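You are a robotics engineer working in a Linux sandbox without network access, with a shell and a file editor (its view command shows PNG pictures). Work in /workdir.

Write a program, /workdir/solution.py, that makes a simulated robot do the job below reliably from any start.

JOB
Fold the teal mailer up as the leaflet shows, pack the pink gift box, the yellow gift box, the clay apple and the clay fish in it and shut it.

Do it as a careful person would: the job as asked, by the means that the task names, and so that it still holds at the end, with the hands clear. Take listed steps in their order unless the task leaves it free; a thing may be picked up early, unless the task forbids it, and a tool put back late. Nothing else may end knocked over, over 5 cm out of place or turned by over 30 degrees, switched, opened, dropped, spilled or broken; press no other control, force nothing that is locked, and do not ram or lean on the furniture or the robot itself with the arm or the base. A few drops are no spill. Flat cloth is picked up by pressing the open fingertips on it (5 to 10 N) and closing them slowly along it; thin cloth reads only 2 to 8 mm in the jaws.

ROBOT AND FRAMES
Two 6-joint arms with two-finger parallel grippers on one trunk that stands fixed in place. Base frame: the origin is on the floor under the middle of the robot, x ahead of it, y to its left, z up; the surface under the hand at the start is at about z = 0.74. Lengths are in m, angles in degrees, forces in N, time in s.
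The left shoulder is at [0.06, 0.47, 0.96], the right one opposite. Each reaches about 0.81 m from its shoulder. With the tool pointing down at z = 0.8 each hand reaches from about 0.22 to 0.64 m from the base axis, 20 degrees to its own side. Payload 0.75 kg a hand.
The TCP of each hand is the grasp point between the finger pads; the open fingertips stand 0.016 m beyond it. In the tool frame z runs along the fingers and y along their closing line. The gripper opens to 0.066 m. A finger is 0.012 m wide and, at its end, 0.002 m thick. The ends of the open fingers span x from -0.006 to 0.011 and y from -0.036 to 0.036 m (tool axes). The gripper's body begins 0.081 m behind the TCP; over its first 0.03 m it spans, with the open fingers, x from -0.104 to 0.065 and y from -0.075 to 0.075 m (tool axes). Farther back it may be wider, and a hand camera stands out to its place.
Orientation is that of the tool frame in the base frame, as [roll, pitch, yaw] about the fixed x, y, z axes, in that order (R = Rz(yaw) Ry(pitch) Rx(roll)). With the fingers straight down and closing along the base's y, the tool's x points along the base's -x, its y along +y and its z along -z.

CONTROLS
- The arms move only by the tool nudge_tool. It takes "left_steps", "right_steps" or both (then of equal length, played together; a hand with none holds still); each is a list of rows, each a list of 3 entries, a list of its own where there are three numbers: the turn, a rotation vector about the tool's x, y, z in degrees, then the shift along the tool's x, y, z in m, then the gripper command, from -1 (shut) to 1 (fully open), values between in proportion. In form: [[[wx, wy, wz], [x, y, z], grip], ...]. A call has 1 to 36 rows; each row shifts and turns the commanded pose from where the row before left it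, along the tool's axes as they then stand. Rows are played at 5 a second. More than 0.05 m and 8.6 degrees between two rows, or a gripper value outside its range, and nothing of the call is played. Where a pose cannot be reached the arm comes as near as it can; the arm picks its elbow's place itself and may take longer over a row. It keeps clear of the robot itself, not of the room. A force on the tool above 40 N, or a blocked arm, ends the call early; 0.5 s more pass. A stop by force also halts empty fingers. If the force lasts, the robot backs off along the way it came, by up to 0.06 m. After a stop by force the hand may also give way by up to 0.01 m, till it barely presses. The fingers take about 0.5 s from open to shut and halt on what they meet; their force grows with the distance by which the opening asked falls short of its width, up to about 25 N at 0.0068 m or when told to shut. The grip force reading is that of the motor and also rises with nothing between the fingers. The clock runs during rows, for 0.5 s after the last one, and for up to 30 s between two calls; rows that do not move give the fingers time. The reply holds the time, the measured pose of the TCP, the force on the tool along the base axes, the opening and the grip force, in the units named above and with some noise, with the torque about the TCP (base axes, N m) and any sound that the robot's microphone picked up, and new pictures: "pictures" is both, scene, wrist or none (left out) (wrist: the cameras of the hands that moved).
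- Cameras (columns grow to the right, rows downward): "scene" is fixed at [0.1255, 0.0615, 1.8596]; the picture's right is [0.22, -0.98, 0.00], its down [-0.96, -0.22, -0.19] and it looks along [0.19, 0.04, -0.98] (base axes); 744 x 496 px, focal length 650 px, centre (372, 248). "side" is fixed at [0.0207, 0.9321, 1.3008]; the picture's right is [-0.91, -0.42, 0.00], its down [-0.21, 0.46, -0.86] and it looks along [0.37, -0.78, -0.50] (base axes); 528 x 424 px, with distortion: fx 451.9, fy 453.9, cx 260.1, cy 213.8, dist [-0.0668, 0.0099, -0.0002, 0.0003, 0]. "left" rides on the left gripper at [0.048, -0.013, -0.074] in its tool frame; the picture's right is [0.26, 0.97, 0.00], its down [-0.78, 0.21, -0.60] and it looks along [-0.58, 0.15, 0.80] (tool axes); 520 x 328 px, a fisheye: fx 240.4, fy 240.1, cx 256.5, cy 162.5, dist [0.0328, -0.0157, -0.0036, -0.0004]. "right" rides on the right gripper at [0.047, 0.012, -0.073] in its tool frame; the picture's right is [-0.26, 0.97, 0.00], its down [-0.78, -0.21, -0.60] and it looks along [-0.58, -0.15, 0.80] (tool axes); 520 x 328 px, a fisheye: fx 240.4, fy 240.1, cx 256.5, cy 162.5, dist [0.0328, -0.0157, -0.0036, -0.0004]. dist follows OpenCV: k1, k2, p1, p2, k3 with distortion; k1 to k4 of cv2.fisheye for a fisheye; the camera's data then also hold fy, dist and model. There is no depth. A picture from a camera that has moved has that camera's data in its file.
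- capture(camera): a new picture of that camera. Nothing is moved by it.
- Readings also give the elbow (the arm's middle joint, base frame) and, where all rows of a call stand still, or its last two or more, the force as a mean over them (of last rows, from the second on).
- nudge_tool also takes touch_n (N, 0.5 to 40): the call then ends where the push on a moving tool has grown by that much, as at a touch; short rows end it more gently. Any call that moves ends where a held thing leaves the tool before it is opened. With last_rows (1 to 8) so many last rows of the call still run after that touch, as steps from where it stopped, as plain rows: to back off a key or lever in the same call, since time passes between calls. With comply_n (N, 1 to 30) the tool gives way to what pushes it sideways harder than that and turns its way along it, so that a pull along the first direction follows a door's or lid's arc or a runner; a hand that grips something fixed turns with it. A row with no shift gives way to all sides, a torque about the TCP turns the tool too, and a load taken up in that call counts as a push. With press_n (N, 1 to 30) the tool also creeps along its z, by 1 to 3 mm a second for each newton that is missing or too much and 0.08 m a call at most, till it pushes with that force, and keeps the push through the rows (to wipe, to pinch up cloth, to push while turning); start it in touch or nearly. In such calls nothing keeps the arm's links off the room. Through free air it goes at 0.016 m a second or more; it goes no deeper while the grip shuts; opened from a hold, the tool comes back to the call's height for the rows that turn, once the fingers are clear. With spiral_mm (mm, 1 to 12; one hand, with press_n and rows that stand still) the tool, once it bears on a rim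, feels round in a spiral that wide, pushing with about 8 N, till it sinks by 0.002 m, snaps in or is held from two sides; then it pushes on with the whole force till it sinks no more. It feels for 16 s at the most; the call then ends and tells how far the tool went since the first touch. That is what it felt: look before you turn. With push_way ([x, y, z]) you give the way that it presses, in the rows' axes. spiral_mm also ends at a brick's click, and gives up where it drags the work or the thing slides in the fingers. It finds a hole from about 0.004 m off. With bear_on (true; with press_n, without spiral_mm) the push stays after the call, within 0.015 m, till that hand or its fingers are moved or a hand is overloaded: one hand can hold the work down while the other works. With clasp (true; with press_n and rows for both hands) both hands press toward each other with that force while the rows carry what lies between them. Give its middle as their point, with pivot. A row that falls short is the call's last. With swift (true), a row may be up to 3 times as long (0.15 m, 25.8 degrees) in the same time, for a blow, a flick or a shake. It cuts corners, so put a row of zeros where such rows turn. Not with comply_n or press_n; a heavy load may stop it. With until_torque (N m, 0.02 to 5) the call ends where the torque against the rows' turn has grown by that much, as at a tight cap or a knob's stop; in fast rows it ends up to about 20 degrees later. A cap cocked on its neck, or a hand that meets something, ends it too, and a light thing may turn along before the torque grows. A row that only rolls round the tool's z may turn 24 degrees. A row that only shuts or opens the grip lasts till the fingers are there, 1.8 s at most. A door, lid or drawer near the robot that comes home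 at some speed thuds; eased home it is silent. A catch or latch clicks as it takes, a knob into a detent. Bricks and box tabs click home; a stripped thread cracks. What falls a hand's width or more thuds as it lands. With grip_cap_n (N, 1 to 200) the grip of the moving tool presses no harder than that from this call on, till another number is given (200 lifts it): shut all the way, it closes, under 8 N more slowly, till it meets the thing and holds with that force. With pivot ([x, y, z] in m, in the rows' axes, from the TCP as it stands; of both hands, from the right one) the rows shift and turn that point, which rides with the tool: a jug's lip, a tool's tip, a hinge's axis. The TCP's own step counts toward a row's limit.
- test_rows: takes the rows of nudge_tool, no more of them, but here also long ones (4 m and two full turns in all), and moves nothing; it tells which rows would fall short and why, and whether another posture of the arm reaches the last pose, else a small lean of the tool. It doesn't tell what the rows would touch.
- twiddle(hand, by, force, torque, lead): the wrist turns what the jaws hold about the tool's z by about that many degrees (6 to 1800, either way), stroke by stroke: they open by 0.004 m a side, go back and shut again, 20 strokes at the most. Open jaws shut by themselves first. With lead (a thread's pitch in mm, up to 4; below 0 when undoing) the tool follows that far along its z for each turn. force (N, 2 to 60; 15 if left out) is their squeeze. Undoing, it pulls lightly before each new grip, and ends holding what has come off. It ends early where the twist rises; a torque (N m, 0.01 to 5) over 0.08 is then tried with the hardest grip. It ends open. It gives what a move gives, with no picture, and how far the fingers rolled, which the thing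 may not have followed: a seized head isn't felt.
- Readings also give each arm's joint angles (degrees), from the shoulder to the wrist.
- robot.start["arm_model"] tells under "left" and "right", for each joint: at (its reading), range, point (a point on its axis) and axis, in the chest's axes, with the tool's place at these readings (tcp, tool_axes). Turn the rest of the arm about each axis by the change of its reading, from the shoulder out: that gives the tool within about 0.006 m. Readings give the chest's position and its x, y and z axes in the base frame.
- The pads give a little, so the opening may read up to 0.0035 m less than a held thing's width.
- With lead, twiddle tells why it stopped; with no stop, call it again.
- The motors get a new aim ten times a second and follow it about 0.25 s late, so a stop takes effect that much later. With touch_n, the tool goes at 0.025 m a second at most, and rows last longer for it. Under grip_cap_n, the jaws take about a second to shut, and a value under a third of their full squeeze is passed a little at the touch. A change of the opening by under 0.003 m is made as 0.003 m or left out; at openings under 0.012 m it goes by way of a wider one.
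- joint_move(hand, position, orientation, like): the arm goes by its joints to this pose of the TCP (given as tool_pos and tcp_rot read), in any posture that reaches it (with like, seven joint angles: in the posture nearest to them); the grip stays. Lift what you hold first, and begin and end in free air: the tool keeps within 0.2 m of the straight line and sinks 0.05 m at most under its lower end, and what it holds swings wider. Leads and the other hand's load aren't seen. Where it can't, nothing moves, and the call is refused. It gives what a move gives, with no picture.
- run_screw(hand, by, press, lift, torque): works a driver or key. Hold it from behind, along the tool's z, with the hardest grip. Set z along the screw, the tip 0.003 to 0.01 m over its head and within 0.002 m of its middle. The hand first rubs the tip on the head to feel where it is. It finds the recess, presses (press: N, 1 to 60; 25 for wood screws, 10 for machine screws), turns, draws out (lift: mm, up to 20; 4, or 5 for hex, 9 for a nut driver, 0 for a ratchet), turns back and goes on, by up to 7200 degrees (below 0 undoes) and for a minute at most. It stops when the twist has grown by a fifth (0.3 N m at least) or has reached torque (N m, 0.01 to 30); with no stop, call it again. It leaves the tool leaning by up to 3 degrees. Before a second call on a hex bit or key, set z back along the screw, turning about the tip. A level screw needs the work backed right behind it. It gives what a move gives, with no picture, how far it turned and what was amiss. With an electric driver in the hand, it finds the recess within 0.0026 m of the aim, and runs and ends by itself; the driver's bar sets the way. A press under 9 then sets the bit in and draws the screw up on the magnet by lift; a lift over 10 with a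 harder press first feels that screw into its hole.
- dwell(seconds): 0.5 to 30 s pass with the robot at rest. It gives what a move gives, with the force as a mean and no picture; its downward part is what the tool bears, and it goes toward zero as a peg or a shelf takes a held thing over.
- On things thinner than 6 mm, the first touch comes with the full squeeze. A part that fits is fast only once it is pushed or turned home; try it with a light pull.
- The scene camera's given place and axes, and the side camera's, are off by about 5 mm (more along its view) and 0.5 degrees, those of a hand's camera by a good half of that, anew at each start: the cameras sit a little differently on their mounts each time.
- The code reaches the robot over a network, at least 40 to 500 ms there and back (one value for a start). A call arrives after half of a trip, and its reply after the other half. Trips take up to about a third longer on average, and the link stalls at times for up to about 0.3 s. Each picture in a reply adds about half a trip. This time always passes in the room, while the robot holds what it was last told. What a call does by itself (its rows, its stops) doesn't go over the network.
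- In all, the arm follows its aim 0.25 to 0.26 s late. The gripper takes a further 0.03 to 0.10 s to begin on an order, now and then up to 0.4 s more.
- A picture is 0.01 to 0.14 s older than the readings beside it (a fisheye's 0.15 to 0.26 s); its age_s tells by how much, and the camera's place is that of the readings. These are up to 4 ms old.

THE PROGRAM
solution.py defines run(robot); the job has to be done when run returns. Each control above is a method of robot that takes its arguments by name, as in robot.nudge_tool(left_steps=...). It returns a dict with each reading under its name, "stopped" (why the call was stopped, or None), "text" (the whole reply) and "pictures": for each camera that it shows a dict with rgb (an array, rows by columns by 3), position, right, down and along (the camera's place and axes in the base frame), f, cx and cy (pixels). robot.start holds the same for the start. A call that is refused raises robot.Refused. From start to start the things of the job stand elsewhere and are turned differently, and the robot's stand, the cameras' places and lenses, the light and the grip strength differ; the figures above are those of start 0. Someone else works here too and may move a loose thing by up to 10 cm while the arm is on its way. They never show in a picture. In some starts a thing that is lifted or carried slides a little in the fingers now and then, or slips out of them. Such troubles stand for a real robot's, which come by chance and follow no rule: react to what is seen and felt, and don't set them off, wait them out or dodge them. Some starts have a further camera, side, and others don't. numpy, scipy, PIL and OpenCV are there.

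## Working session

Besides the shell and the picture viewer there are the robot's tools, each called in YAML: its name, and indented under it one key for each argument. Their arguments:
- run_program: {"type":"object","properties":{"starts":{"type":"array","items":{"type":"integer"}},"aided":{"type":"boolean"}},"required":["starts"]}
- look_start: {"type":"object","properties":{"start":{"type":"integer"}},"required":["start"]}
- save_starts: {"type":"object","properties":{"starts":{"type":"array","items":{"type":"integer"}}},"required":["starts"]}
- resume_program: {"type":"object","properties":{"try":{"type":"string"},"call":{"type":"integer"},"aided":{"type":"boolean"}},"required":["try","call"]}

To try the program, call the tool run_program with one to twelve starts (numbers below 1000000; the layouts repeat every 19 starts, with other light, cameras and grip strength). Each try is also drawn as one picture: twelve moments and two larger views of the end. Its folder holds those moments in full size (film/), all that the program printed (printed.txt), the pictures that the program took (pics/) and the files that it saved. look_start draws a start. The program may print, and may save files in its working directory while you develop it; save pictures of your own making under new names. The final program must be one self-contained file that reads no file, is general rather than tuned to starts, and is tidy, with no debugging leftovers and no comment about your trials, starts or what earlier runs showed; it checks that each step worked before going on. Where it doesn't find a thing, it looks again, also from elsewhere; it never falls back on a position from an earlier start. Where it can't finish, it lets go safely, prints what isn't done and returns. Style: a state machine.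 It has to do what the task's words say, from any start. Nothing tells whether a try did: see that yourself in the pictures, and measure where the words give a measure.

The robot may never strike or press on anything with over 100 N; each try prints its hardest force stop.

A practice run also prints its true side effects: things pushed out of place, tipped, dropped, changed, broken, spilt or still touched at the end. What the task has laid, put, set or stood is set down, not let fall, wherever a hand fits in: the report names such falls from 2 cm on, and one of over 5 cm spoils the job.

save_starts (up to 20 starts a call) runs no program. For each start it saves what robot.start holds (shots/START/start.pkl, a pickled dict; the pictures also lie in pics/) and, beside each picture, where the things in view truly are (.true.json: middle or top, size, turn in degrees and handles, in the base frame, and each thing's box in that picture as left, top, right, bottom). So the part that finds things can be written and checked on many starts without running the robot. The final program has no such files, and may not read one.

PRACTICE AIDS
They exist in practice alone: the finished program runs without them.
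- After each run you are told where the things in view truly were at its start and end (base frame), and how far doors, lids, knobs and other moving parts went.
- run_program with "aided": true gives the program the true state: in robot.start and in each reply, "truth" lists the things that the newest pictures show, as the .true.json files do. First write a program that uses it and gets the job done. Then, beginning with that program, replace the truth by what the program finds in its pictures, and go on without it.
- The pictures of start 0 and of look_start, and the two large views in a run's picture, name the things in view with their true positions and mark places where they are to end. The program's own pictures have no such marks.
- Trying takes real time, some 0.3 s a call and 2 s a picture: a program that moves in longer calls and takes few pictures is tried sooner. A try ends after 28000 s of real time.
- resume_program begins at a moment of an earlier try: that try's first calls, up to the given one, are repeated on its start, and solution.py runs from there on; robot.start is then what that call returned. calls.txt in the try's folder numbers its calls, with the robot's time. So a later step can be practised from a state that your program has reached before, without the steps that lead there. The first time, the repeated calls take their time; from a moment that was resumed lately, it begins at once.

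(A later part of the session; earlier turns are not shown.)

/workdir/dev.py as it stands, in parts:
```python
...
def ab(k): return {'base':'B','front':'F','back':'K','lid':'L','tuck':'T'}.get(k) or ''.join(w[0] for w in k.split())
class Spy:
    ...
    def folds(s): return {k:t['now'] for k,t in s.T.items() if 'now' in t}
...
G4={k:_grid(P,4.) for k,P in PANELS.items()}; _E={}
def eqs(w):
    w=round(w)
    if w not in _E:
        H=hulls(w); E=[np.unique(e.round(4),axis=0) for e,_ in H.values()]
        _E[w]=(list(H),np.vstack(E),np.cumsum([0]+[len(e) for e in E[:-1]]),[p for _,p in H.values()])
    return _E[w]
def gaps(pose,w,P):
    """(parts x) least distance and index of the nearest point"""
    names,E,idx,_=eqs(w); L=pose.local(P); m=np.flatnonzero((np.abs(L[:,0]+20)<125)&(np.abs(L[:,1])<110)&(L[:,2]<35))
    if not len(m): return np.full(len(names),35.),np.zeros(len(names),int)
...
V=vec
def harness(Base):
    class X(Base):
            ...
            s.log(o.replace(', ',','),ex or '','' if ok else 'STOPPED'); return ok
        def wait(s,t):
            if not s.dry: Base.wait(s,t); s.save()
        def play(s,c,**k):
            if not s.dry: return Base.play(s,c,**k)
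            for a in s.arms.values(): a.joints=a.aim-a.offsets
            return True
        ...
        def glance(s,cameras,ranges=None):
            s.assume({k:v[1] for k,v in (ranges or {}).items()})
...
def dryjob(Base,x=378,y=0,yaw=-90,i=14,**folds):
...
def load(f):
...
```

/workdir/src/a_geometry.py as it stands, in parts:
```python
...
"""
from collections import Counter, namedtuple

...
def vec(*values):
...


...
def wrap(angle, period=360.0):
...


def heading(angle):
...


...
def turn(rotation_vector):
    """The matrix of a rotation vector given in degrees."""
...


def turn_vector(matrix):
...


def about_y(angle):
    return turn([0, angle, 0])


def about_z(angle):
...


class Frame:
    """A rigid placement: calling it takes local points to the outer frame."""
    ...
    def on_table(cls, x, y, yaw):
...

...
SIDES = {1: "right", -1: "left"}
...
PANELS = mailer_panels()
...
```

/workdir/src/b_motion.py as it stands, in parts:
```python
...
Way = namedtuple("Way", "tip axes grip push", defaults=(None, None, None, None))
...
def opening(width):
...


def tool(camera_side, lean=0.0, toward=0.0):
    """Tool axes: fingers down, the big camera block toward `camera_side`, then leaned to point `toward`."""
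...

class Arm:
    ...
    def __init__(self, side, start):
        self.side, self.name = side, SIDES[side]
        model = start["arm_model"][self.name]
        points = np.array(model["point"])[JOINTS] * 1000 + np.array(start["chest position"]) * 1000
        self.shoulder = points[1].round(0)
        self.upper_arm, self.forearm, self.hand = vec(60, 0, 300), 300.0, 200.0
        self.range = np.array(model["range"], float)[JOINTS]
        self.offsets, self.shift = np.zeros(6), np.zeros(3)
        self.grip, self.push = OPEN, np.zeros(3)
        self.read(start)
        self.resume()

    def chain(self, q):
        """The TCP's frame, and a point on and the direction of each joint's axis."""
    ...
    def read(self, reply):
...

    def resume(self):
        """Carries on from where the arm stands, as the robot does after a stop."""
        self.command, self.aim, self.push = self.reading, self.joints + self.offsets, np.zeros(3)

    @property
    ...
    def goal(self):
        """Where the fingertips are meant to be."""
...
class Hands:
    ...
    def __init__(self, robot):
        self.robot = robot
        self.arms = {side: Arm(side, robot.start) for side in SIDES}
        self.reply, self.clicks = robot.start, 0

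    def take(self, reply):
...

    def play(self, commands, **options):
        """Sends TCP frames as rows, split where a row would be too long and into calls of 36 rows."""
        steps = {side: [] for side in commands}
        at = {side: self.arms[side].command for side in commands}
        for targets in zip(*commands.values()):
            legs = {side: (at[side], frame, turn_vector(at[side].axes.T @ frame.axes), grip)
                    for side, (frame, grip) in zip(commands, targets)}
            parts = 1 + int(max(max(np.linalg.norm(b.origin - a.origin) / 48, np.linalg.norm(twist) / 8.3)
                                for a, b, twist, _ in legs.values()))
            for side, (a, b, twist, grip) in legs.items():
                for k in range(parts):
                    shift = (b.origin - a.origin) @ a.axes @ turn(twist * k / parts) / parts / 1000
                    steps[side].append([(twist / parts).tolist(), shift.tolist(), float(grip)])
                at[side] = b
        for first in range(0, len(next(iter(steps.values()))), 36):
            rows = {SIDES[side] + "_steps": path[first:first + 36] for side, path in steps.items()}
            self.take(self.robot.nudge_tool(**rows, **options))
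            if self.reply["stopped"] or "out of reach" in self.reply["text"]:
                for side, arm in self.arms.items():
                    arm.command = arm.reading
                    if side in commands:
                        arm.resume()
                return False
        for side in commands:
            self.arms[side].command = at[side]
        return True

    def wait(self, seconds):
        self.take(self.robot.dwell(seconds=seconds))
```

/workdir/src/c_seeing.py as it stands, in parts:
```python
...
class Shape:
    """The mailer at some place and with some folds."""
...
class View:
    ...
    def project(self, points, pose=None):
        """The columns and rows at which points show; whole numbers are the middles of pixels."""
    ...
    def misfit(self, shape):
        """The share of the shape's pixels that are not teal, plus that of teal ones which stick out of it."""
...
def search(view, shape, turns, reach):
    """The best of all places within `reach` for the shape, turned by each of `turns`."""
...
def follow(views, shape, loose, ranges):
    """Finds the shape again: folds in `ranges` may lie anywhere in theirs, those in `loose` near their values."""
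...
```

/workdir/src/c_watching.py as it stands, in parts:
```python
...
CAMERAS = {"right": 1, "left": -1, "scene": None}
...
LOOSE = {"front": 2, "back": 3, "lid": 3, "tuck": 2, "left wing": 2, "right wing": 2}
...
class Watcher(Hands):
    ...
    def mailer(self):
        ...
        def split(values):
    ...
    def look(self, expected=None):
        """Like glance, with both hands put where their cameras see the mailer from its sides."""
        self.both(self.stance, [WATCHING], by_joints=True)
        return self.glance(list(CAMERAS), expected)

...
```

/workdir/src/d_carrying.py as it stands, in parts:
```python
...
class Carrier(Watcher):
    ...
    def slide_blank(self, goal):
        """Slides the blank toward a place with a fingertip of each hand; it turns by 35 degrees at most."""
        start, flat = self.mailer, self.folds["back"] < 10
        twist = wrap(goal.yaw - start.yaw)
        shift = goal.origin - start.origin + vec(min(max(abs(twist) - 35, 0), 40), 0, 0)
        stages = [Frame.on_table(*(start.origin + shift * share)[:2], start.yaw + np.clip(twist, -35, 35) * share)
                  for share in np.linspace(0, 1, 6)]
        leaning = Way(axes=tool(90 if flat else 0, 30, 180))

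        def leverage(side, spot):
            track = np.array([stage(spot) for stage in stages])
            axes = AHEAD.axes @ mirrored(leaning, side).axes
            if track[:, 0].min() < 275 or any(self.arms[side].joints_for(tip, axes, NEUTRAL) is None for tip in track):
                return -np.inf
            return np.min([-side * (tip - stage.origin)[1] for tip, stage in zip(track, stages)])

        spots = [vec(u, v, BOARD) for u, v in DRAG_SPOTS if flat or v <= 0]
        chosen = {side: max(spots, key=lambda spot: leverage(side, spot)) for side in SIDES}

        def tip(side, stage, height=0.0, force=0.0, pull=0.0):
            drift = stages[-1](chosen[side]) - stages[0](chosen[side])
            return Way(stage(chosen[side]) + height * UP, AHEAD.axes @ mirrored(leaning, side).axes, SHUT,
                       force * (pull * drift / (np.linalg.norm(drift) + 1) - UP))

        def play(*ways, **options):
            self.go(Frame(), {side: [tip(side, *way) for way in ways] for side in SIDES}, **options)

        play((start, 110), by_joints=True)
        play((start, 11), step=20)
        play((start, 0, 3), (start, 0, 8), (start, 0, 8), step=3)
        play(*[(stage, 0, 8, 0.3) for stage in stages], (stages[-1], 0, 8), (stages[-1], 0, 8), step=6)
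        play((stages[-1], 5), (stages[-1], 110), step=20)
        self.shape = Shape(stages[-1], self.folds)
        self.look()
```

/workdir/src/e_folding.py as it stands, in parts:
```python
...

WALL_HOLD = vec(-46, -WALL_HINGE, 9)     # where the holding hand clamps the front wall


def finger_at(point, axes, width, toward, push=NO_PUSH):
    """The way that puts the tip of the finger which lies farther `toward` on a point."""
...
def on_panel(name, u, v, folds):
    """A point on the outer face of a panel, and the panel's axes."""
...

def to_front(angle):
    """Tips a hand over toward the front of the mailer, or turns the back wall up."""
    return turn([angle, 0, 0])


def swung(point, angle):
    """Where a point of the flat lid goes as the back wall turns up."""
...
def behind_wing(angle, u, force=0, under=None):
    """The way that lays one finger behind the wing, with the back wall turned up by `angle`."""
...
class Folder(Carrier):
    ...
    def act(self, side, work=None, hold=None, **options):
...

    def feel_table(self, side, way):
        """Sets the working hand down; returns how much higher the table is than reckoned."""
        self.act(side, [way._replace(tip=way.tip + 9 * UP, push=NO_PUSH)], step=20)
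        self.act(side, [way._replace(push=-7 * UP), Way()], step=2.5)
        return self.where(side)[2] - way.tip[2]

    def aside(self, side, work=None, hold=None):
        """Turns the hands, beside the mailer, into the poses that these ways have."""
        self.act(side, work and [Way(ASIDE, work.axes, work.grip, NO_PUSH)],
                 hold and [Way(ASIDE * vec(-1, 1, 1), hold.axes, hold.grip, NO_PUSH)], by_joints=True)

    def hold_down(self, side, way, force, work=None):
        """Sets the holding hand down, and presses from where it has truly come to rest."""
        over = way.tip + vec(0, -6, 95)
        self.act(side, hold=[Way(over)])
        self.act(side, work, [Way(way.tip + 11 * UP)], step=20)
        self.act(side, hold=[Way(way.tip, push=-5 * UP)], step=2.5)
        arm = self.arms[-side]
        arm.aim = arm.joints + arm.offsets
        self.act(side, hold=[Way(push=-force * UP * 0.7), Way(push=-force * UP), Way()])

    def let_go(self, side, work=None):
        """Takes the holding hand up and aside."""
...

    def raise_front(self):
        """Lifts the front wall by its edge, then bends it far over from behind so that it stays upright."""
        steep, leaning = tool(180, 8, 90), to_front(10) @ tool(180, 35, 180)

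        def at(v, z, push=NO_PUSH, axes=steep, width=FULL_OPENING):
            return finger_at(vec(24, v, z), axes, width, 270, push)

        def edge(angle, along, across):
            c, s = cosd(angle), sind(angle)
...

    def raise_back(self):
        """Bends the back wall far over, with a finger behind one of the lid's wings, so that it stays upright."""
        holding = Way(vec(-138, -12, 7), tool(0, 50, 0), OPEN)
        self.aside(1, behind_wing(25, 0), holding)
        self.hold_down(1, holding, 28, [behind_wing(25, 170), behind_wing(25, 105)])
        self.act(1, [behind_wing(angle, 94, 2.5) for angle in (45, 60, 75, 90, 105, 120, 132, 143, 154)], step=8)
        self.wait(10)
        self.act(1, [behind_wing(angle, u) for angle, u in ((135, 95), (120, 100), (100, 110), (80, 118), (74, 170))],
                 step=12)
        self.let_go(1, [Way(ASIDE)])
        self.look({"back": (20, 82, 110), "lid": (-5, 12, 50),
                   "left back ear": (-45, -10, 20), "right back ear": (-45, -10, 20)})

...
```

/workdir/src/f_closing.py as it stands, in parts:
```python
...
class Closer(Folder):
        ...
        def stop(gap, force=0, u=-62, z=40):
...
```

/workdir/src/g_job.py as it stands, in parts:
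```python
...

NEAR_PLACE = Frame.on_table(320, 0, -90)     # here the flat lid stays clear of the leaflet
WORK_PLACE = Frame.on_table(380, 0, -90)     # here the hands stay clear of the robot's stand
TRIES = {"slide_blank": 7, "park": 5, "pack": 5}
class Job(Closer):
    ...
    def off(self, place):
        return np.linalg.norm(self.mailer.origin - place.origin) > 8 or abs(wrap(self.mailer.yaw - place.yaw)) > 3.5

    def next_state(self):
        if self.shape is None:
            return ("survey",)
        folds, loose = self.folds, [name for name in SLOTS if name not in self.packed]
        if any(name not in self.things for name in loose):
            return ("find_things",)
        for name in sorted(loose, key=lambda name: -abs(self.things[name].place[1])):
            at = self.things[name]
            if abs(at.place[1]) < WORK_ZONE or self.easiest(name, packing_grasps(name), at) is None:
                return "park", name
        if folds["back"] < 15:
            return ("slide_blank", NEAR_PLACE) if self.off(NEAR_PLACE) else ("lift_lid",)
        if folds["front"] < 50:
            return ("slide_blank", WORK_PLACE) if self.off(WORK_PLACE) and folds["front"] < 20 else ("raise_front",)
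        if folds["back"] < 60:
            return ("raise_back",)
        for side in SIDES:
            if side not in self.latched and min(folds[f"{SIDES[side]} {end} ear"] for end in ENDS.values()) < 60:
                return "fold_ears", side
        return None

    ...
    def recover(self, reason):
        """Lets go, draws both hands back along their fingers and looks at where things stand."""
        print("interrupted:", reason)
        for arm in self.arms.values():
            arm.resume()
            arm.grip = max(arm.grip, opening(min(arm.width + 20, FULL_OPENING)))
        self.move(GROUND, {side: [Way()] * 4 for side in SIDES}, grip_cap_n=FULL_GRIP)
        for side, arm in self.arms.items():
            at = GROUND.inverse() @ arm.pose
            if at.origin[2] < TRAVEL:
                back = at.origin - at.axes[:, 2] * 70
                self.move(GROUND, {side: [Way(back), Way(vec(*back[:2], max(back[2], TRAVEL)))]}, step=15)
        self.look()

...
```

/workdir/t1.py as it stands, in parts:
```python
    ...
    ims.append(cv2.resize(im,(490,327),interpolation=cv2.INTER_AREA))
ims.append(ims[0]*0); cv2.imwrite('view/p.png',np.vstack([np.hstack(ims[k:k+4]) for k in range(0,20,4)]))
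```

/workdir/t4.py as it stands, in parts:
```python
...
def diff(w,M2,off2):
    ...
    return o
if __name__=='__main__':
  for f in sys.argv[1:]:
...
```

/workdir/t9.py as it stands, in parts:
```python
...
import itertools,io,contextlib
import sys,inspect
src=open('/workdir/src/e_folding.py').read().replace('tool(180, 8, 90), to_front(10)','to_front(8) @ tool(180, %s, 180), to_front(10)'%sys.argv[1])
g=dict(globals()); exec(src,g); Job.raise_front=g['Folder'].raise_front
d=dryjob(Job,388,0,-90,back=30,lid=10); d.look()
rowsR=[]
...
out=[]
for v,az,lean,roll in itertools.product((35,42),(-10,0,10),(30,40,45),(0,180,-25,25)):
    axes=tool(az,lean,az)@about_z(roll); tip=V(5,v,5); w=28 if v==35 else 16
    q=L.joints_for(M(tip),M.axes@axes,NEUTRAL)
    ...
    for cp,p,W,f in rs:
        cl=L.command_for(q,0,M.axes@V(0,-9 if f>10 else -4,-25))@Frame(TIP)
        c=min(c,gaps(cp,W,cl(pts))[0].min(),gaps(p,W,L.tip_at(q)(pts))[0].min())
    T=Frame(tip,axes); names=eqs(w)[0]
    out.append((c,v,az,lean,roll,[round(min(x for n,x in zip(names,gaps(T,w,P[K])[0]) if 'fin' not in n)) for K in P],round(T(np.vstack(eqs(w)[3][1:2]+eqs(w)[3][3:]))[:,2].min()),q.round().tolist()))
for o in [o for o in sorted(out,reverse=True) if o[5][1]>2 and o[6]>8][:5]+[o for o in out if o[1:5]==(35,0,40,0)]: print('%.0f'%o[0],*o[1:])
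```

```bash
cd /workdir; for s in 3 9 13; do echo $s; grep -a -E "raise_fron:13[1-5]" runs/068_start$s/log.txt | grep " R" | cut -c1-110; grep -a -E "lift_lid:16[0-6]" runs/068_start$s/log.txt | cut -c1-110; done
```

```text
3
107 raise_fron:131 R[25,-95,5] e[1,-1,0] F[7,-3,1] w66 L[1,36,11] e[-4,1,-6] F[-2,-3,0] w28  
110 raise_fron:132 R[27,-79,5] e[3,5,0] F[-3,-12,5] w66 L[4,38,7] e[0,1,-1] F[2,10,25] w27  
111 raise_fron:134 R[27,-70,38] e[3,1,-4] F[-5,-9,3] w66  
112 raise_fron:135 R[24,-93,27] e[0,-1,1] F[0,0,-1] w66 L[4,38,7] e[0,0,-1] F[1,6,27] w27  
82 lift_lid:160 R[102,188,8] e[0,4,2] F[5,8,0] w66  
83 lift_lid:161 R[102,158,89] e[0,-3,-1] F[4,7,2] w66  
84 lift_lid:162 R[104,191,90] e[-1,-3,-2] F[-3,4,-1] w66  
85 lift_lid:163 R[130,185,87] e[-3,-2,2] F[-1,1,-1] w66  
86 lift_lid:164 R[123,185,28] e[-2,-2,2] F[3,-5,1] w66  
87 lift_lid:165 R[81,183,44] e[6,5,-2] F[1,2,-4] w66  
88 lift_lid:166 R[109,32,133] e[-2,0,3] F[-1,4,-1] w66  
9
154 raise_fron:131 R[25,-93,5] e[1,2,0] F[4,-2,1] w66 L[6,39,16] e[1,4,-1] F[0,2,-1] w27  
157 raise_fron:132 R[25,-83,4] e[1,1,-1] F[5,-18,1] w66 L[8,39,9] e[1,0,-1] F[-2,8,26] w27  
158 raise_fron:134 R[25,-73,39] e[1,-1,-3] F[1,-13,2] w66  
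159 raise_fron:135 R[24,-89,25] e[0,3,-2] F[-3,0,-2] w66 L[8,40,9] e[1,0,-1] F[-2,1,25] w27  
120 lift_lid:160 R[101,186,9] e[0,2,2] F[7,3,1] w66  
121 lift_lid:161 R[101,158,87] e[-1,-3,-3] F[3,7,2] w66  
122 lift_lid:162 R[105,194,89] e[-1,0,-3] F[-4,7,-2] w66  
123 lift_lid:163 R[132,187,84] e[-2,0,-1] F[0,3,-3] w66  
124 lift_lid:164 R[125,190,28] e[0,3,2] F[0,1,0] w66  
125 lift_lid:165 R[80,182,41] e[4,4,-5] F[-3,8,-5] w66  
126 lift_lid:166 R[109,33,131] e[-2,0,1] F[-2,4,-1] w66  
13
118 raise_fron:131 R[26,-90,4] e[2,4,0] F[2,-1,5] w66 L[6,34,18] e[1,-1,1] F[1,2,-1] w28  
121 raise_fron:132 R[25,-83,4] e[0,0,0] F[5,-17,10] w66 L[6,34,7] e[0,0,0] F[0,9,23] w28 ['left hand out of re
151 raise_fron:131 R[28,-93,5] e[4,1,0] F[2,-2,0] w66 L[2,35,11] e[-3,0,-6] F[5,5,-3] w27  
154 raise_fron:132 R[27,-84,5] e[3,1,0] F[3,-18,-1] w66 L[3,35,7] e[0,0,0] F[9,16,22] w27  
155 raise_fron:134 R[48,-30,41] e[24,41,-1] F[-7,4,-1] w66  
156 raise_fron:135 R[25,-91,28] e[1,2,2] F[0,1,-2] w66 L[3,34,7] e[-1,-1,0] F[5,7,23] w27  
187 raise_fron:131 R[25,-92,9] e[1,2,5] F[3,-2,0] w64 L[3,33,12] e[-2,-2,-5] F[-1,0,0] w28  
190 raise_fron:132 R[26,-82,7] e[2,3,2] F[3,-17,-1] w66 L[6,36,7] e[0,0,0] F[0,8,28] w28  
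191 raise_fron:134 R[46,-30,45] e[22,41,3] F[3,-1,-2] w64  
192 raise_fron:135 R[23,-89,32] e[-1,3,5] F[-1,0,-2] w64 L[6,35,7] e[0,0,0] F[-1,1,26] w28  
84 lift_lid:160 R[102,184,9] e[0,0,2] F[5,4,3] w66  
85 lift_lid:161 R[102,158,83] e[1,-4,-7] F[4,6,1] w66  
86 lift_lid:162 R[108,195,85] e[2,1,-7] F[1,-1,-2] w66  
87 lift_lid:163 R[136,188,81] e[2,1,-5] F[0,2,-2] w66  
88 lift_lid:164 R[128,190,28] e[4,3,1] F[1,1,2] w66  
89 lift_lid:165 R[83,184,39] e[7,6,-6] F[-1,5,-3] w66  
90 lift_lid:166 R[112,33,129] e[1,1,-2] F[1,-1,0] w66  
```

```bash
cd /workdir
python3 - <<'E'
p='/workdir/src/e_folding.py'; s=open(p).read()
a=s.index("    def raise_front("); b=s.index("    def raise_back(")
s=s[:a]+'''    def crack_front(self):
        """With the front wall held down, lifts all the rest by a wing's edge, which starts the front wall's crease."""
        corner, outward, hinge = vec(112, 215.4, 0), heading(71), vec(0, -WALL_HINGE, BOARD / 2)
        steep = turn(np.cross(UP, outward) * 8) @ tool(161, 28, 161)

        def edge(angle, along=0.0, across=0.0, off=0.0, up=0.0):
            point = hinge + to_front(angle) @ (corner + outward * off - hinge) + UP * (2 + up)
            return finger_at(point, steep, FULL_OPENING, 71, to_front(angle) @ (UP * across - outward * along))

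        self.aside(1, edge(0), FRONT_HOLD)
        self.act(1, [edge(0, off=9, up=70)])
        self.hold_down(1, FRONT_HOLD, 22, [edge(0, off=9, up=15), edge(0, across=-3, off=9)])
        self.act(1, [edge(0, 0, -3), edge(0, 5, -3), Way(), Way()], step=4)
        self.act(1, [edge(0.5, 5), edge(8, 5, 1)], step=4)
        self.act(1, [edge(16, 4, 1), edge(26, 2.5, 1.2, -3), edge(38, 1.5, 1.5, -6), edge(50, 1, 1.5, -8)], step=10)
        self.wait(3)
        self.act(1, [edge(35, off=-4), edge(22, off=4), edge(14, off=18), edge(14, off=18, up=60)], step=15)

    def lift_lid(self):
        """Slips a finger under a wing while the held front wall keeps the rest up, and swings the lid up with it."""
        if self.folds["front"] < 8:
            self.crack_front()
        else:
            self.aside(1, behind_wing(0, 155), FRONT_HOLD)
            self.hold_down(1, FRONT_HOLD, 10)
        self.act(1, [behind_wing(0, 160, under=-90)], by_joints=True)
        self.act(1, [behind_wing(0, 150, under=-15), behind_wing(0, 146, under=-1)], step=15)
        self.act(1, [behind_wing(0, 114, under=-1)], step=8)
        self.act(1, hold=[Way(FRONT_HOLD.tip + 6 * UP, push=NO_PUSH), Way(FRONT_HOLD.tip + 60 * UP)], step=10)
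        self.hold_down(1, Way(vec(5, -20, 4), tool(0, 25, 0), opening(40)), 25)
        self.act(1, [behind_wing(6, 104, 1, 2), behind_wing(14, 96, 2)], step=6)
        self.act(1, [behind_wing(angle, u, 2.5) for angle, u in ((25, 94), (40, 96), (55, 102), (70, 108), (80, 110))],
                 step=8)
        self.act(1, [behind_wing(angle, u) for angle, u in ((65, 112), (50, 115), (35, 170))], step=14)
        self.let_go(1, [Way(ASIDE)])
        self.look({"back": (0, 30, 70), "lid": (-5, 5, 50), "front": (0, 18, 45)})

    def raise_front(self):
        """Hooks a finger under the front wall's edge, then bends the wall far over so that it stays upright."""
        steep, leaning = to_front(8) @ tool(180, 18, 180), to_front(10) @ tool(180, 35, 180)

        def at(v, z, push=NO_PUSH, axes=steep, width=FULL_OPENING):
            return finger_at(vec(24, v, z), axes, width, 270, push)

        def face(angle, force):
            point, axes = on_panel("front", 24, -WALL_HINGE - 44, {"front": angle})
            return at(point[1], point[2] + 4, force * axes[:, 2], leaning, 26)

        holding = Way(vec(5, 35, 6), tool(0, 40, 0), opening(28))
        self.aside(1, at(0, 0), holding)
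        self.act(1, [at(-126, 70)])
        self.hold_down(1, holding, 25, [at(-126, 25), at(-123, 4)])
        self.act(1, [at(-112, 5, vec(0, 1, 0)), at(-104, 16, vec(0, 3, 1)), at(-95, 28, vec(0, 4, 1)),
                     at(-80, 38, vec(0, 4, 1), leaning, 46), at(-61, 44, vec(0, 4, 0), leaning, 26)],
                 [Way(push=vec(0, -3, -25))], step=6)
        self.act(1, [face(105, 5), face(120, 5), face(135, 5), face(150, 7)], step=6)
        self.wait(10)
        self.act(1, [face(angle, 0) for angle in range(135, 59, -15)], step=12)
        self.let_go(1, [at(-90, 100, axes=leaning, width=26), Way(ASIDE)])
        self.look({"front": (0, 85, 100), "left front ear": (-45, -5, 10), "right front ear": (-45, -5, 10)})

'''+s[b:]
s=s.replace("""front wall

""","""front wall
FRONT_HOLD = Way(vec(10, -86, 4), to_front(5) @ tool(0, 22, 0), opening(24))     # presses the flat front wall down

""",1)
s=s.replace("self.act(side, hold=[Way(over)])","self.act(side, hold=[Way(over, way.axes, way.grip)])")
open(p,'w').write(s)
p='/workdir/src/g_job.py'; s=open(p).read()
s=s.replace("Frame.on_table(320, 0, -90)     #","Frame.on_table(378, -95, -90)   #").replace("Frame.on_table(380, 0, -90)","Frame.on_table(388, 0, -90)")
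open(p,'w').write(s)
p='/workdir/src/d_carrying.py'; s=open(p).read()
s=s.replace("shift = goal.origin - start.origin + vec(min(max(abs(twist) - 35, 0), 40), 0, 0)","shift = goal.origin - start.origin")
s=s.replace("if flat or v <= 0]","if flat or v == 0]")
open(p,'w').write(s)
E
python3 - <<'E'
import re
s=open('/workdir/t9.py').read()
a=s.index("import sys,inspect"); b=s.index("d=dryjob(Job")
s=s[:a]+s[b:]
s=s.replace("for v,az,lean,roll in itertools.product((35,42),(-10,0,10),(30,40,45),(0,180,-25,25))","for u,v,az,lean,roll in itertools.product((5,-15),(25,35),(0,10),(40,45),(0,-20))").replace("V(5,v,5)","V(u,v,5)").replace("-9 if f>10 else -4","-3").replace("w=28 if v==35 else 16","w=28").replace("out.append((c,v,","out.append((c,(u,v),").replace("[:5]+[o for o in out if o[1:5]==(35,0,40,0)]","[:14]")
open('/workdir/t9.py','w').write(s)
E
python3 t9.py | tail -14
cat > t10.py <<'E'
from dev import *
d=dryjob(Job,378,-95,-90); d.look(); d.lift_lid(); d.slide_blank(WORK_PLACE)
# clearance of the holding hand to the swung-up blank
for a in(30,50,58):
    H=Frame(V(0,-59,1.5))@Frame(axes=to_front(a))@Frame(V(0,59,-1.5))
    P=H(np.vstack([G4[k] for k in PANELS if 'front' not in k])); print(a,dict(zip(eqs(24)[0],gaps(Frame(FRONT_HOLD.tip,FRONT_HOLD.axes),24,P)[0].round())))
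E
python3 t10.py | grep -E "@|rail|Error|Troub" | cut -c1-330 | sed 's/np.float64//g'
```

```text
Traceback (most recent call last):
  File "/workdir/t9.py", line 1, in <module>
    from dev import *
  File "/workdir/dev.py", line 3, in <module>
    for _f in sorted(glob.glob('/workdir/src/*.py')): exec(compile(open(_f).read(),_f,'exec'))
                                                      ~~~~^^^^^^^^^^^^^^^^^^^^^^^^^^^^^^^^^^^^
  File "/workdir/src/e_folding.py", line 6, in <module>
    FRONT_HOLD = Way(vec(10, -86, 4), to_front(5) @ tool(0, 22, 0), opening(24))     # presses the flat front wall down
                                      ^^^^^^^^
NameError: name 'to_front' is not defined
Traceback (most recent call last):
  File "/workdir/t10.py", line 1, in <module>
    from dev import *
  File "/workdir/dev.py", line 3, in <module>
    for _f in sorted(glob.glob('/workdir/src/*.py')): exec(compile(open(_f).read(),_f,'exec'))
                                                      ~~~~^^^^^^^^^^^^^^^^^^^^^^^^^^^^^^^^^^^^
  File "/workdir/src/e_folding.py", line 6, in <module>
    FRONT_HOLD = Way(vec(10, -86, 4), to_front(5) @ tool(0, 22, 0), opening(24))     # presses the flat front wall down
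                                      ^^^^^^^^
NameError: name 'to_front' is not defined
```

```bash
cd /workdir; python3 - <<'E'
p='/workdir/src/e_folding.py'; s=open(p).read()
f='''def to_front(angle):
    """Tips a hand over toward the front of the mailer, or turns the back wall up."""
    return turn([angle, 0, 0])


'''
s=s.replace(f,''); open(p,'w').write(s)
p='/workdir/src/a_geometry.py'; s=open(p).read()
s=s.replace("def about_y(",f+"def about_y("); open(p,'w').write(s)
E
python3 t9.py | tail -14; python3 t10.py | grep -E "@|rail|Error|Troub" | cut -c1-330 | sed 's/np.float64//g'
```

```text
29 (-15, 25) 0 45 -20 [16, 10] 17 [41.0, 47.0, 89.0, 75.0, 34.0, -91.0]
28 (-15, 35) 0 45 -20 [15, 4] 17 [40.0, 48.0, 87.0, 73.0, 35.0, -89.0]
27 (-15, 25) 0 40 -20 [22, 13] 26 [42.0, 47.0, 87.0, 62.0, 33.0, -78.0]
26 (-15, 35) 0 40 -20 [18, 9] 26 [41.0, 48.0, 85.0, 60.0, 34.0, -77.0]
26 (-15, 35) 10 45 -20 [18, 12] 17 [42.0, 46.0, 93.0, 84.0, 26.0, -92.0]
25 (-15, 25) 10 45 -20 [20, 15] 17 [43.0, 45.0, 95.0, 87.0, 25.0, -95.0]
25 (-15, 35) 0 45 0 [11, 5] 20 [40.0, 48.0, 87.0, 73.0, 35.0, -110.0]
25 (-15, 35) 10 40 -20 [23, 16] 26 [43.0, 46.0, 90.0, 66.0, 25.0, -74.0]
24 (-15, 35) 0 40 0 [16, 9] 29 [41.0, 48.0, 85.0, 61.0, 34.0, -97.0]
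24 (-15, 25) 10 40 -20 [26, 21] 26 [44.0, 45.0, 92.0, 69.0, 24.0, -76.0]
24 (-15, 35) 10 45 0 [20, 14] 20 [42.0, 46.0, 93.0, 84.0, 26.0, -112.0]
23 (-15, 25) 0 45 0 [13, 10] 20 [41.0, 47.0, 90.0, 75.0, 34.0, -111.0]
23 (-15, 35) 10 40 0 [21, 16] 29 [43.0, 46.0, 90.0, 66.0, 25.0, -94.0]
21 (-15, 25) 10 45 0 [26, 17] 20 [43.0, 45.0, 95.0, 87.0, 25.0, -115.0]
crack_fron:120 L.fin-1/F:-0@5 [6] [67, 54, 65, 7, 39, -29]
crack_fron:120 L.fin-1/F:-0@1 CMD-1.rail2/stand:6@2 [4] [67, 54, 65, 7, 39, -29]
crack_fron:121 R.fin-1/rw:-2@3 L.fin-1/F:-0@0 CMD-1.rail2/stand:6@0 [7] [19, 52, 71, 35, 50, -71]
crack_fron:122 R.fin-1/rw:-2@0 L.fin-1/F:-0@0 CMD-1.rail2/stand:6@0 [11] [19, 47, 72, 34, 53, -69]
crack_fron:123 L.fin-1/F:-0@0 CMD-1.rail2/stand:6@0 [22] [24, 17, 90, 29, 62, -57]
crack_fron:125 L.fin-1/F:-0@0 CMD-1.rail2/stand:6@0 [18] [18, 41, 65, 30, 66, -61]
lift_lid:134 L.fin-1/F:-0@0 CMD-1.rail2/stand:6@0 [12] [8, 43, 75, 56, 66, -18]
lift_lid:135 L.fin-1/F:-0@0 CMD-1.rail2/stand:6@0 [8] [9, 54, 74, 60, 60, -26]
lift_lid:136 R.fin-1/rw:-3@3 L.fin-1/F:-0@0 CMD-1.rail2/stand:6@0 [6] [13, 55, 72, 61, 59, -24]
lift_lid:137 R.fin-1/rw:-1@0 L.fin-1/F:-0@0 CMD-1.rail2/stand:6@0 [8] [67, 48, 64, 6, 46, -28]
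lift_lid:138 R.fin-1/rw:-1@0 [4] [59, 51, 52, 15, 56, -37]
lift_lid:138 R.fin-1/rw:-1@0 [6] [58, 59, 53, 18, 48, -41]
lift_lid:138 R.fin-1/rw:-1@0 L.fin-1/B:-0@5 [6] [58, 60, 53, 18, 47, -42]
lift_lid:138 R.fin-1/rw:-1@0 L.fin-1/B:-0@1 [4] [58, 60, 53, 18, 47, -42]
lift_lid:139 R.fin-1/rw:-1@0 L.fin-1/B:-0@0 [7] [15, 52, 74, 61, 58, -36]
lift_lid:140 L.fin-1/B:-0@0 [24] [16, 21, 112, 66, 54, -109]
lift_lid:142 L.fin-1/B:-0@0 [12] [7, 40, 88, 59, 62, -63]
lift_lid:143 L.fin-1/B:-0@0 [19] [-6, 11, 131, 59, 63, -81] [38, 14, 110, 29, 43, -71]
slide_blan:183 L.fin-1/lo:-0@4 L.fin+1/lo:-0@5 [7] [24, 30, 121, 62, 31, 60] [46, 43, 92, 44, 30, 101]
slide_blan:184 R.fin-1/ro:-2@8 L.fin+1/lt:-2@8 R.fin-1/B:-2@12 L.fin+1/li:-2@18 R.fin+1/ro:-2@8 R.fin+1/B:-2@10 L.fin-1/li:-2@13 L.fin+1/lo:-2@6 L.fin-1/lo:-2@6 L.fin-1/lt:-1@8 [24] [36, 36, 107, 55, 30, 79] [36, 36, 107, 55, 30, 79]
slide_blan:185 R.fin+1/B:-1@0 [8] [36, 21, 105, 38, 41, 100] [36, 21, 105, 38, 41, 100]
30 {'fin+1': (11.0), 'root+1': (35.0), 'fin-1': (35.0), 'root-1': (35.0), 'rail': (35.0), 'rail2': (35.0), 'body': (35.0), 'd405': (35.0), 'mount': (35.0), 'fish': (35.0), 'wrist': (35.0)}
50 {'fin+1': (11.0), 'root+1': (28.0), 'fin-1': (35.0), 'root-1': (35.0), 'rail': (20.0), 'rail2': (28.0), 'body': (35.0), 'd405': (35.0), 'mount': (35.0), 'fish': (27.0), 'wrist': (35.0)}
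58 {'fin+1': (11.0), 'root+1': (24.0), 'fin-1': (35.0), 'root-1': (35.0), 'rail': (10.0), 'rail2': (19.0), 'body': (35.0), 'd405': (35.0), 'mount': (35.0), 'fish': (24.0), 'wrist': (35.0)}
```

```bash
cd /workdir; python3 - <<'E'
p='/workdir/src/e_folding.py'; s=open(p).read()
s=s.replace("Way(vec(5, 35, 6), tool(0, 40, 0), opening(28))","Way(vec(-12, 26, 6), tool(5, 40, 5) @ about_z(-12), opening(28))")
a=s.index("    def feel_table("); b=s.index("    def aside(")
s=s[:a]+s[b:]
open(p,'w').write(s)
p='/workdir/src/b_motion.py'; s=open(p).read()
s=s.replace("""        self.read(start)
        self.resume()
""","""        self.read(start)
        self.relax()
        self.command = self.reading
""")
s=s.replace('''    def resume(self):
        """Carries on from where the arm stands, as the robot does after a stop."""
        self.command, self.aim, self.push = self.reading, self.joints + self.offsets, np.zeros(3)
''','''    def relax(self):
        """Lets the next move begin from where the arm stands, without a push."""
        self.aim, self.push = self.joints + self.offsets, np.zeros(3)
''')
s=s.replace("self.reply, self.clicks = robot.start, 0","self.reply, self.clicks, self.adrift = robot.start, 0, False")
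a=s.index("    def play("); b=s.index("    def wait(")
s=s[:a]+'''    def play(self, commands, **options):
        """Sends TCP frames as rows, split where a row would be too long and into calls of 36 rows."""
        steps = {side: [] for side in commands}
        poses = {side: [self.arms[side].command] for side in commands}
        for targets in zip(*commands.values()):
            legs = {side: (poses[side][-1], frame, turn_vector(poses[side][-1].axes.T @ frame.axes), grip)
                    for side, (frame, grip) in zip(commands, targets)}
            parts = 1 + int(max(max(np.linalg.norm(b.origin - a.origin) / 48, np.linalg.norm(twist) / 8.3)
                                for a, b, twist, _ in legs.values()))
            for side, (a, b, twist, grip) in legs.items():
                for _ in range(parts):
                    shift = (b.origin - a.origin) @ poses[side][-1].axes / parts
                    steps[side].append([(twist / parts).tolist(), (shift / 1000).tolist(), float(grip)])
                    poses[side].append(poses[side][-1] @ Frame(shift, turn(twist / parts)))
        for first in range(0, len(next(iter(steps.values()))), 36):
            rows = {SIDES[side] + "_steps": path[first:first + 36] for side, path in steps.items()}
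            self.take(self.robot.nudge_tool(**rows, **options))
            short = re.search(r"out of reach\\D*(\\d+)", self.reply["text"])
            for side, path in poses.items():
                self.arms[side].command = path[min(first + (int(short[1]) if short else 36), len(path) - 1)]
            if self.reply["stopped"]:
                for arm in self.arms.values():
                    arm.command = arm.reading
            if self.reply["stopped"] or short:
                self.adrift = True
                for side in commands:
                    self.arms[side].relax()
                return False
        return True

    def realign(self):
        """Rows count from a commanded pose that a stop leaves uncertain; this sets it anew, in free air."""
        for arm in self.arms.values():
            self.take(self.robot.joint_move(
                hand=arm.name, position=(arm.command.origin / 1000).tolist(),
                orientation=Rotation.from_matrix(arm.command.axes).as_euler("xyz", degrees=True).tolist(),
                like=list(self.reply[arm.name + "_joint angles"])))
        self.adrift = False

'''+s[b:]
open(p,'w').write(s)
p='/workdir/src/a_geometry.py'; s=open(p).read()
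s=s.replace("from collections import Counter","import re\nfrom collections import Counter"); open(p,'w').write(s)
p='/workdir/src/c_watching.py'; s=open(p).read()
s=s.replace("""        return self.glance(list(CAMERAS), expected)""","""        if self.adrift:
            self.realign()
        return self.glance(list(CAMERAS), expected)""")
open(p,'w').write(s)
p='/workdir/src/g_job.py'; s=open(p).read()
s=s.replace("arm.resume()","arm.relax()").replace("378, -95","385, -95")
s=s.replace("""        if folds["front"] < 50:
            return ("slide_blank", WORK_PLACE) if self.off(WORK_PLACE) and folds["front"] < 20 else ("raise_front",)""","""        if folds["front"] < 55:
            return ("slide_blank", WORK_PLACE) if self.off(WORK_PLACE) else ("raise_front",)""")
s=s.replace("np.linalg.norm(self.mailer.origin - place.origin) > 8 or abs(wrap(self.mailer.yaw - place.yaw)) > 3.5","np.any(np.abs(self.mailer.origin - place.origin) > (10, 20, 1)) or abs(wrap(self.mailer.yaw - place.yaw)) > 4")
open(p,'w').write(s)
p='/workdir/src/d_carrying.py'; s=open(p).read()
s=s.replace("""        stages = [Frame.on_table(*(start.origin + shift * share)[:2], start.yaw + np.clip(twist, -35, 35) * share)
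                  for share in np.linspace(0, 1, 6)]""","""        stages = [Frame.on_table(*(start.origin + shift * share)[:2], start.yaw + np.clip(twist, -35, 35) * share)
                  for share in np.linspace(0, 1.15, 6)]""").replace("""        self.shape = Shape(stages[-1], self.folds)""","""        self.shape = Shape(stages[-2], self.folds)""").replace("it turns by 35 degrees at most.","they slip, so they go a little far.")
open(p,'w').write(s)
E
cat > t11.py <<'E'
from dev import *
import sys
# re-run the perception on dumped looks
def show(f,draw=False):
    d=load(f); ex=d['ranges'] or {}; ranges={n:(l,h) for n,(l,_,h) in ex.items()}
    s=follow(d['views'],d['shape'],LOOSE,ranges); T=d['T']
    tr={k:T[k]['now'] for k in d['fresh'] if 'now' in T[k]}
    print(f[5:].replace('_start','s').replace('.pkl',''),' '.join('%s=%.0f/%s'%(ab(k),s.folds[k],'%.0f'%tr[k] if k in tr else '?') for k in PANELS if k in ex or (k in tr and abs(tr[k]-s.folds[k])>4)),'mis',*['%.2f'%v.misfit(s) for v in d['views']])
    ims=[]
    for v in d['views']:
        im=np.ascontiguousarray(v.picture['rgb'][...,::-1]); px=v.project(s(EDGE_POINTS))
        for o in np.split(np.round(px*8).astype(np.int32),np.flatnonzero(np.diff(EDGE_PANELS))+1): cv2.polylines(im,[o],True,(0,0,255),1,cv2.LINE_AA,3)
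        if v.camera=='scene':
            c=np.clip(px.mean(0).astype(int),(160,164),(584,332)); im=im[c[1]-164:c[1]+164,c[0]-160:c[0]+160]
        ims.append(im)
    return np.hstack(ims)
if __name__=='__main__':
    ims=[show(f) for a in sys.argv[1:] for f in sorted(glob.glob('runs/'+a))]; w=max(i.shape[1] for i in ims)
    cv2.imwrite('view/p.png',np.vstack([np.pad(i,((0,0),(0,w-i.shape[1]),(0,0))) for i in ims[-4:]]))
E
python3 t11.py '068_start9/look170.pkl' '068_start9/look203.pkl'  '068_start13/look114.pkl'
```

```text
068s9/look170 F=107/? rfe=13/-1 lfe=15/-1 mis 0.00 0.00 0.00
068s9/look203 F=87/? K=77/? rfe=1/85 rbe=93/89 lfe=15/-1 mis 0.00 0.00 0.00
068s13/look114  mis 0.00 0.05 0.02
```

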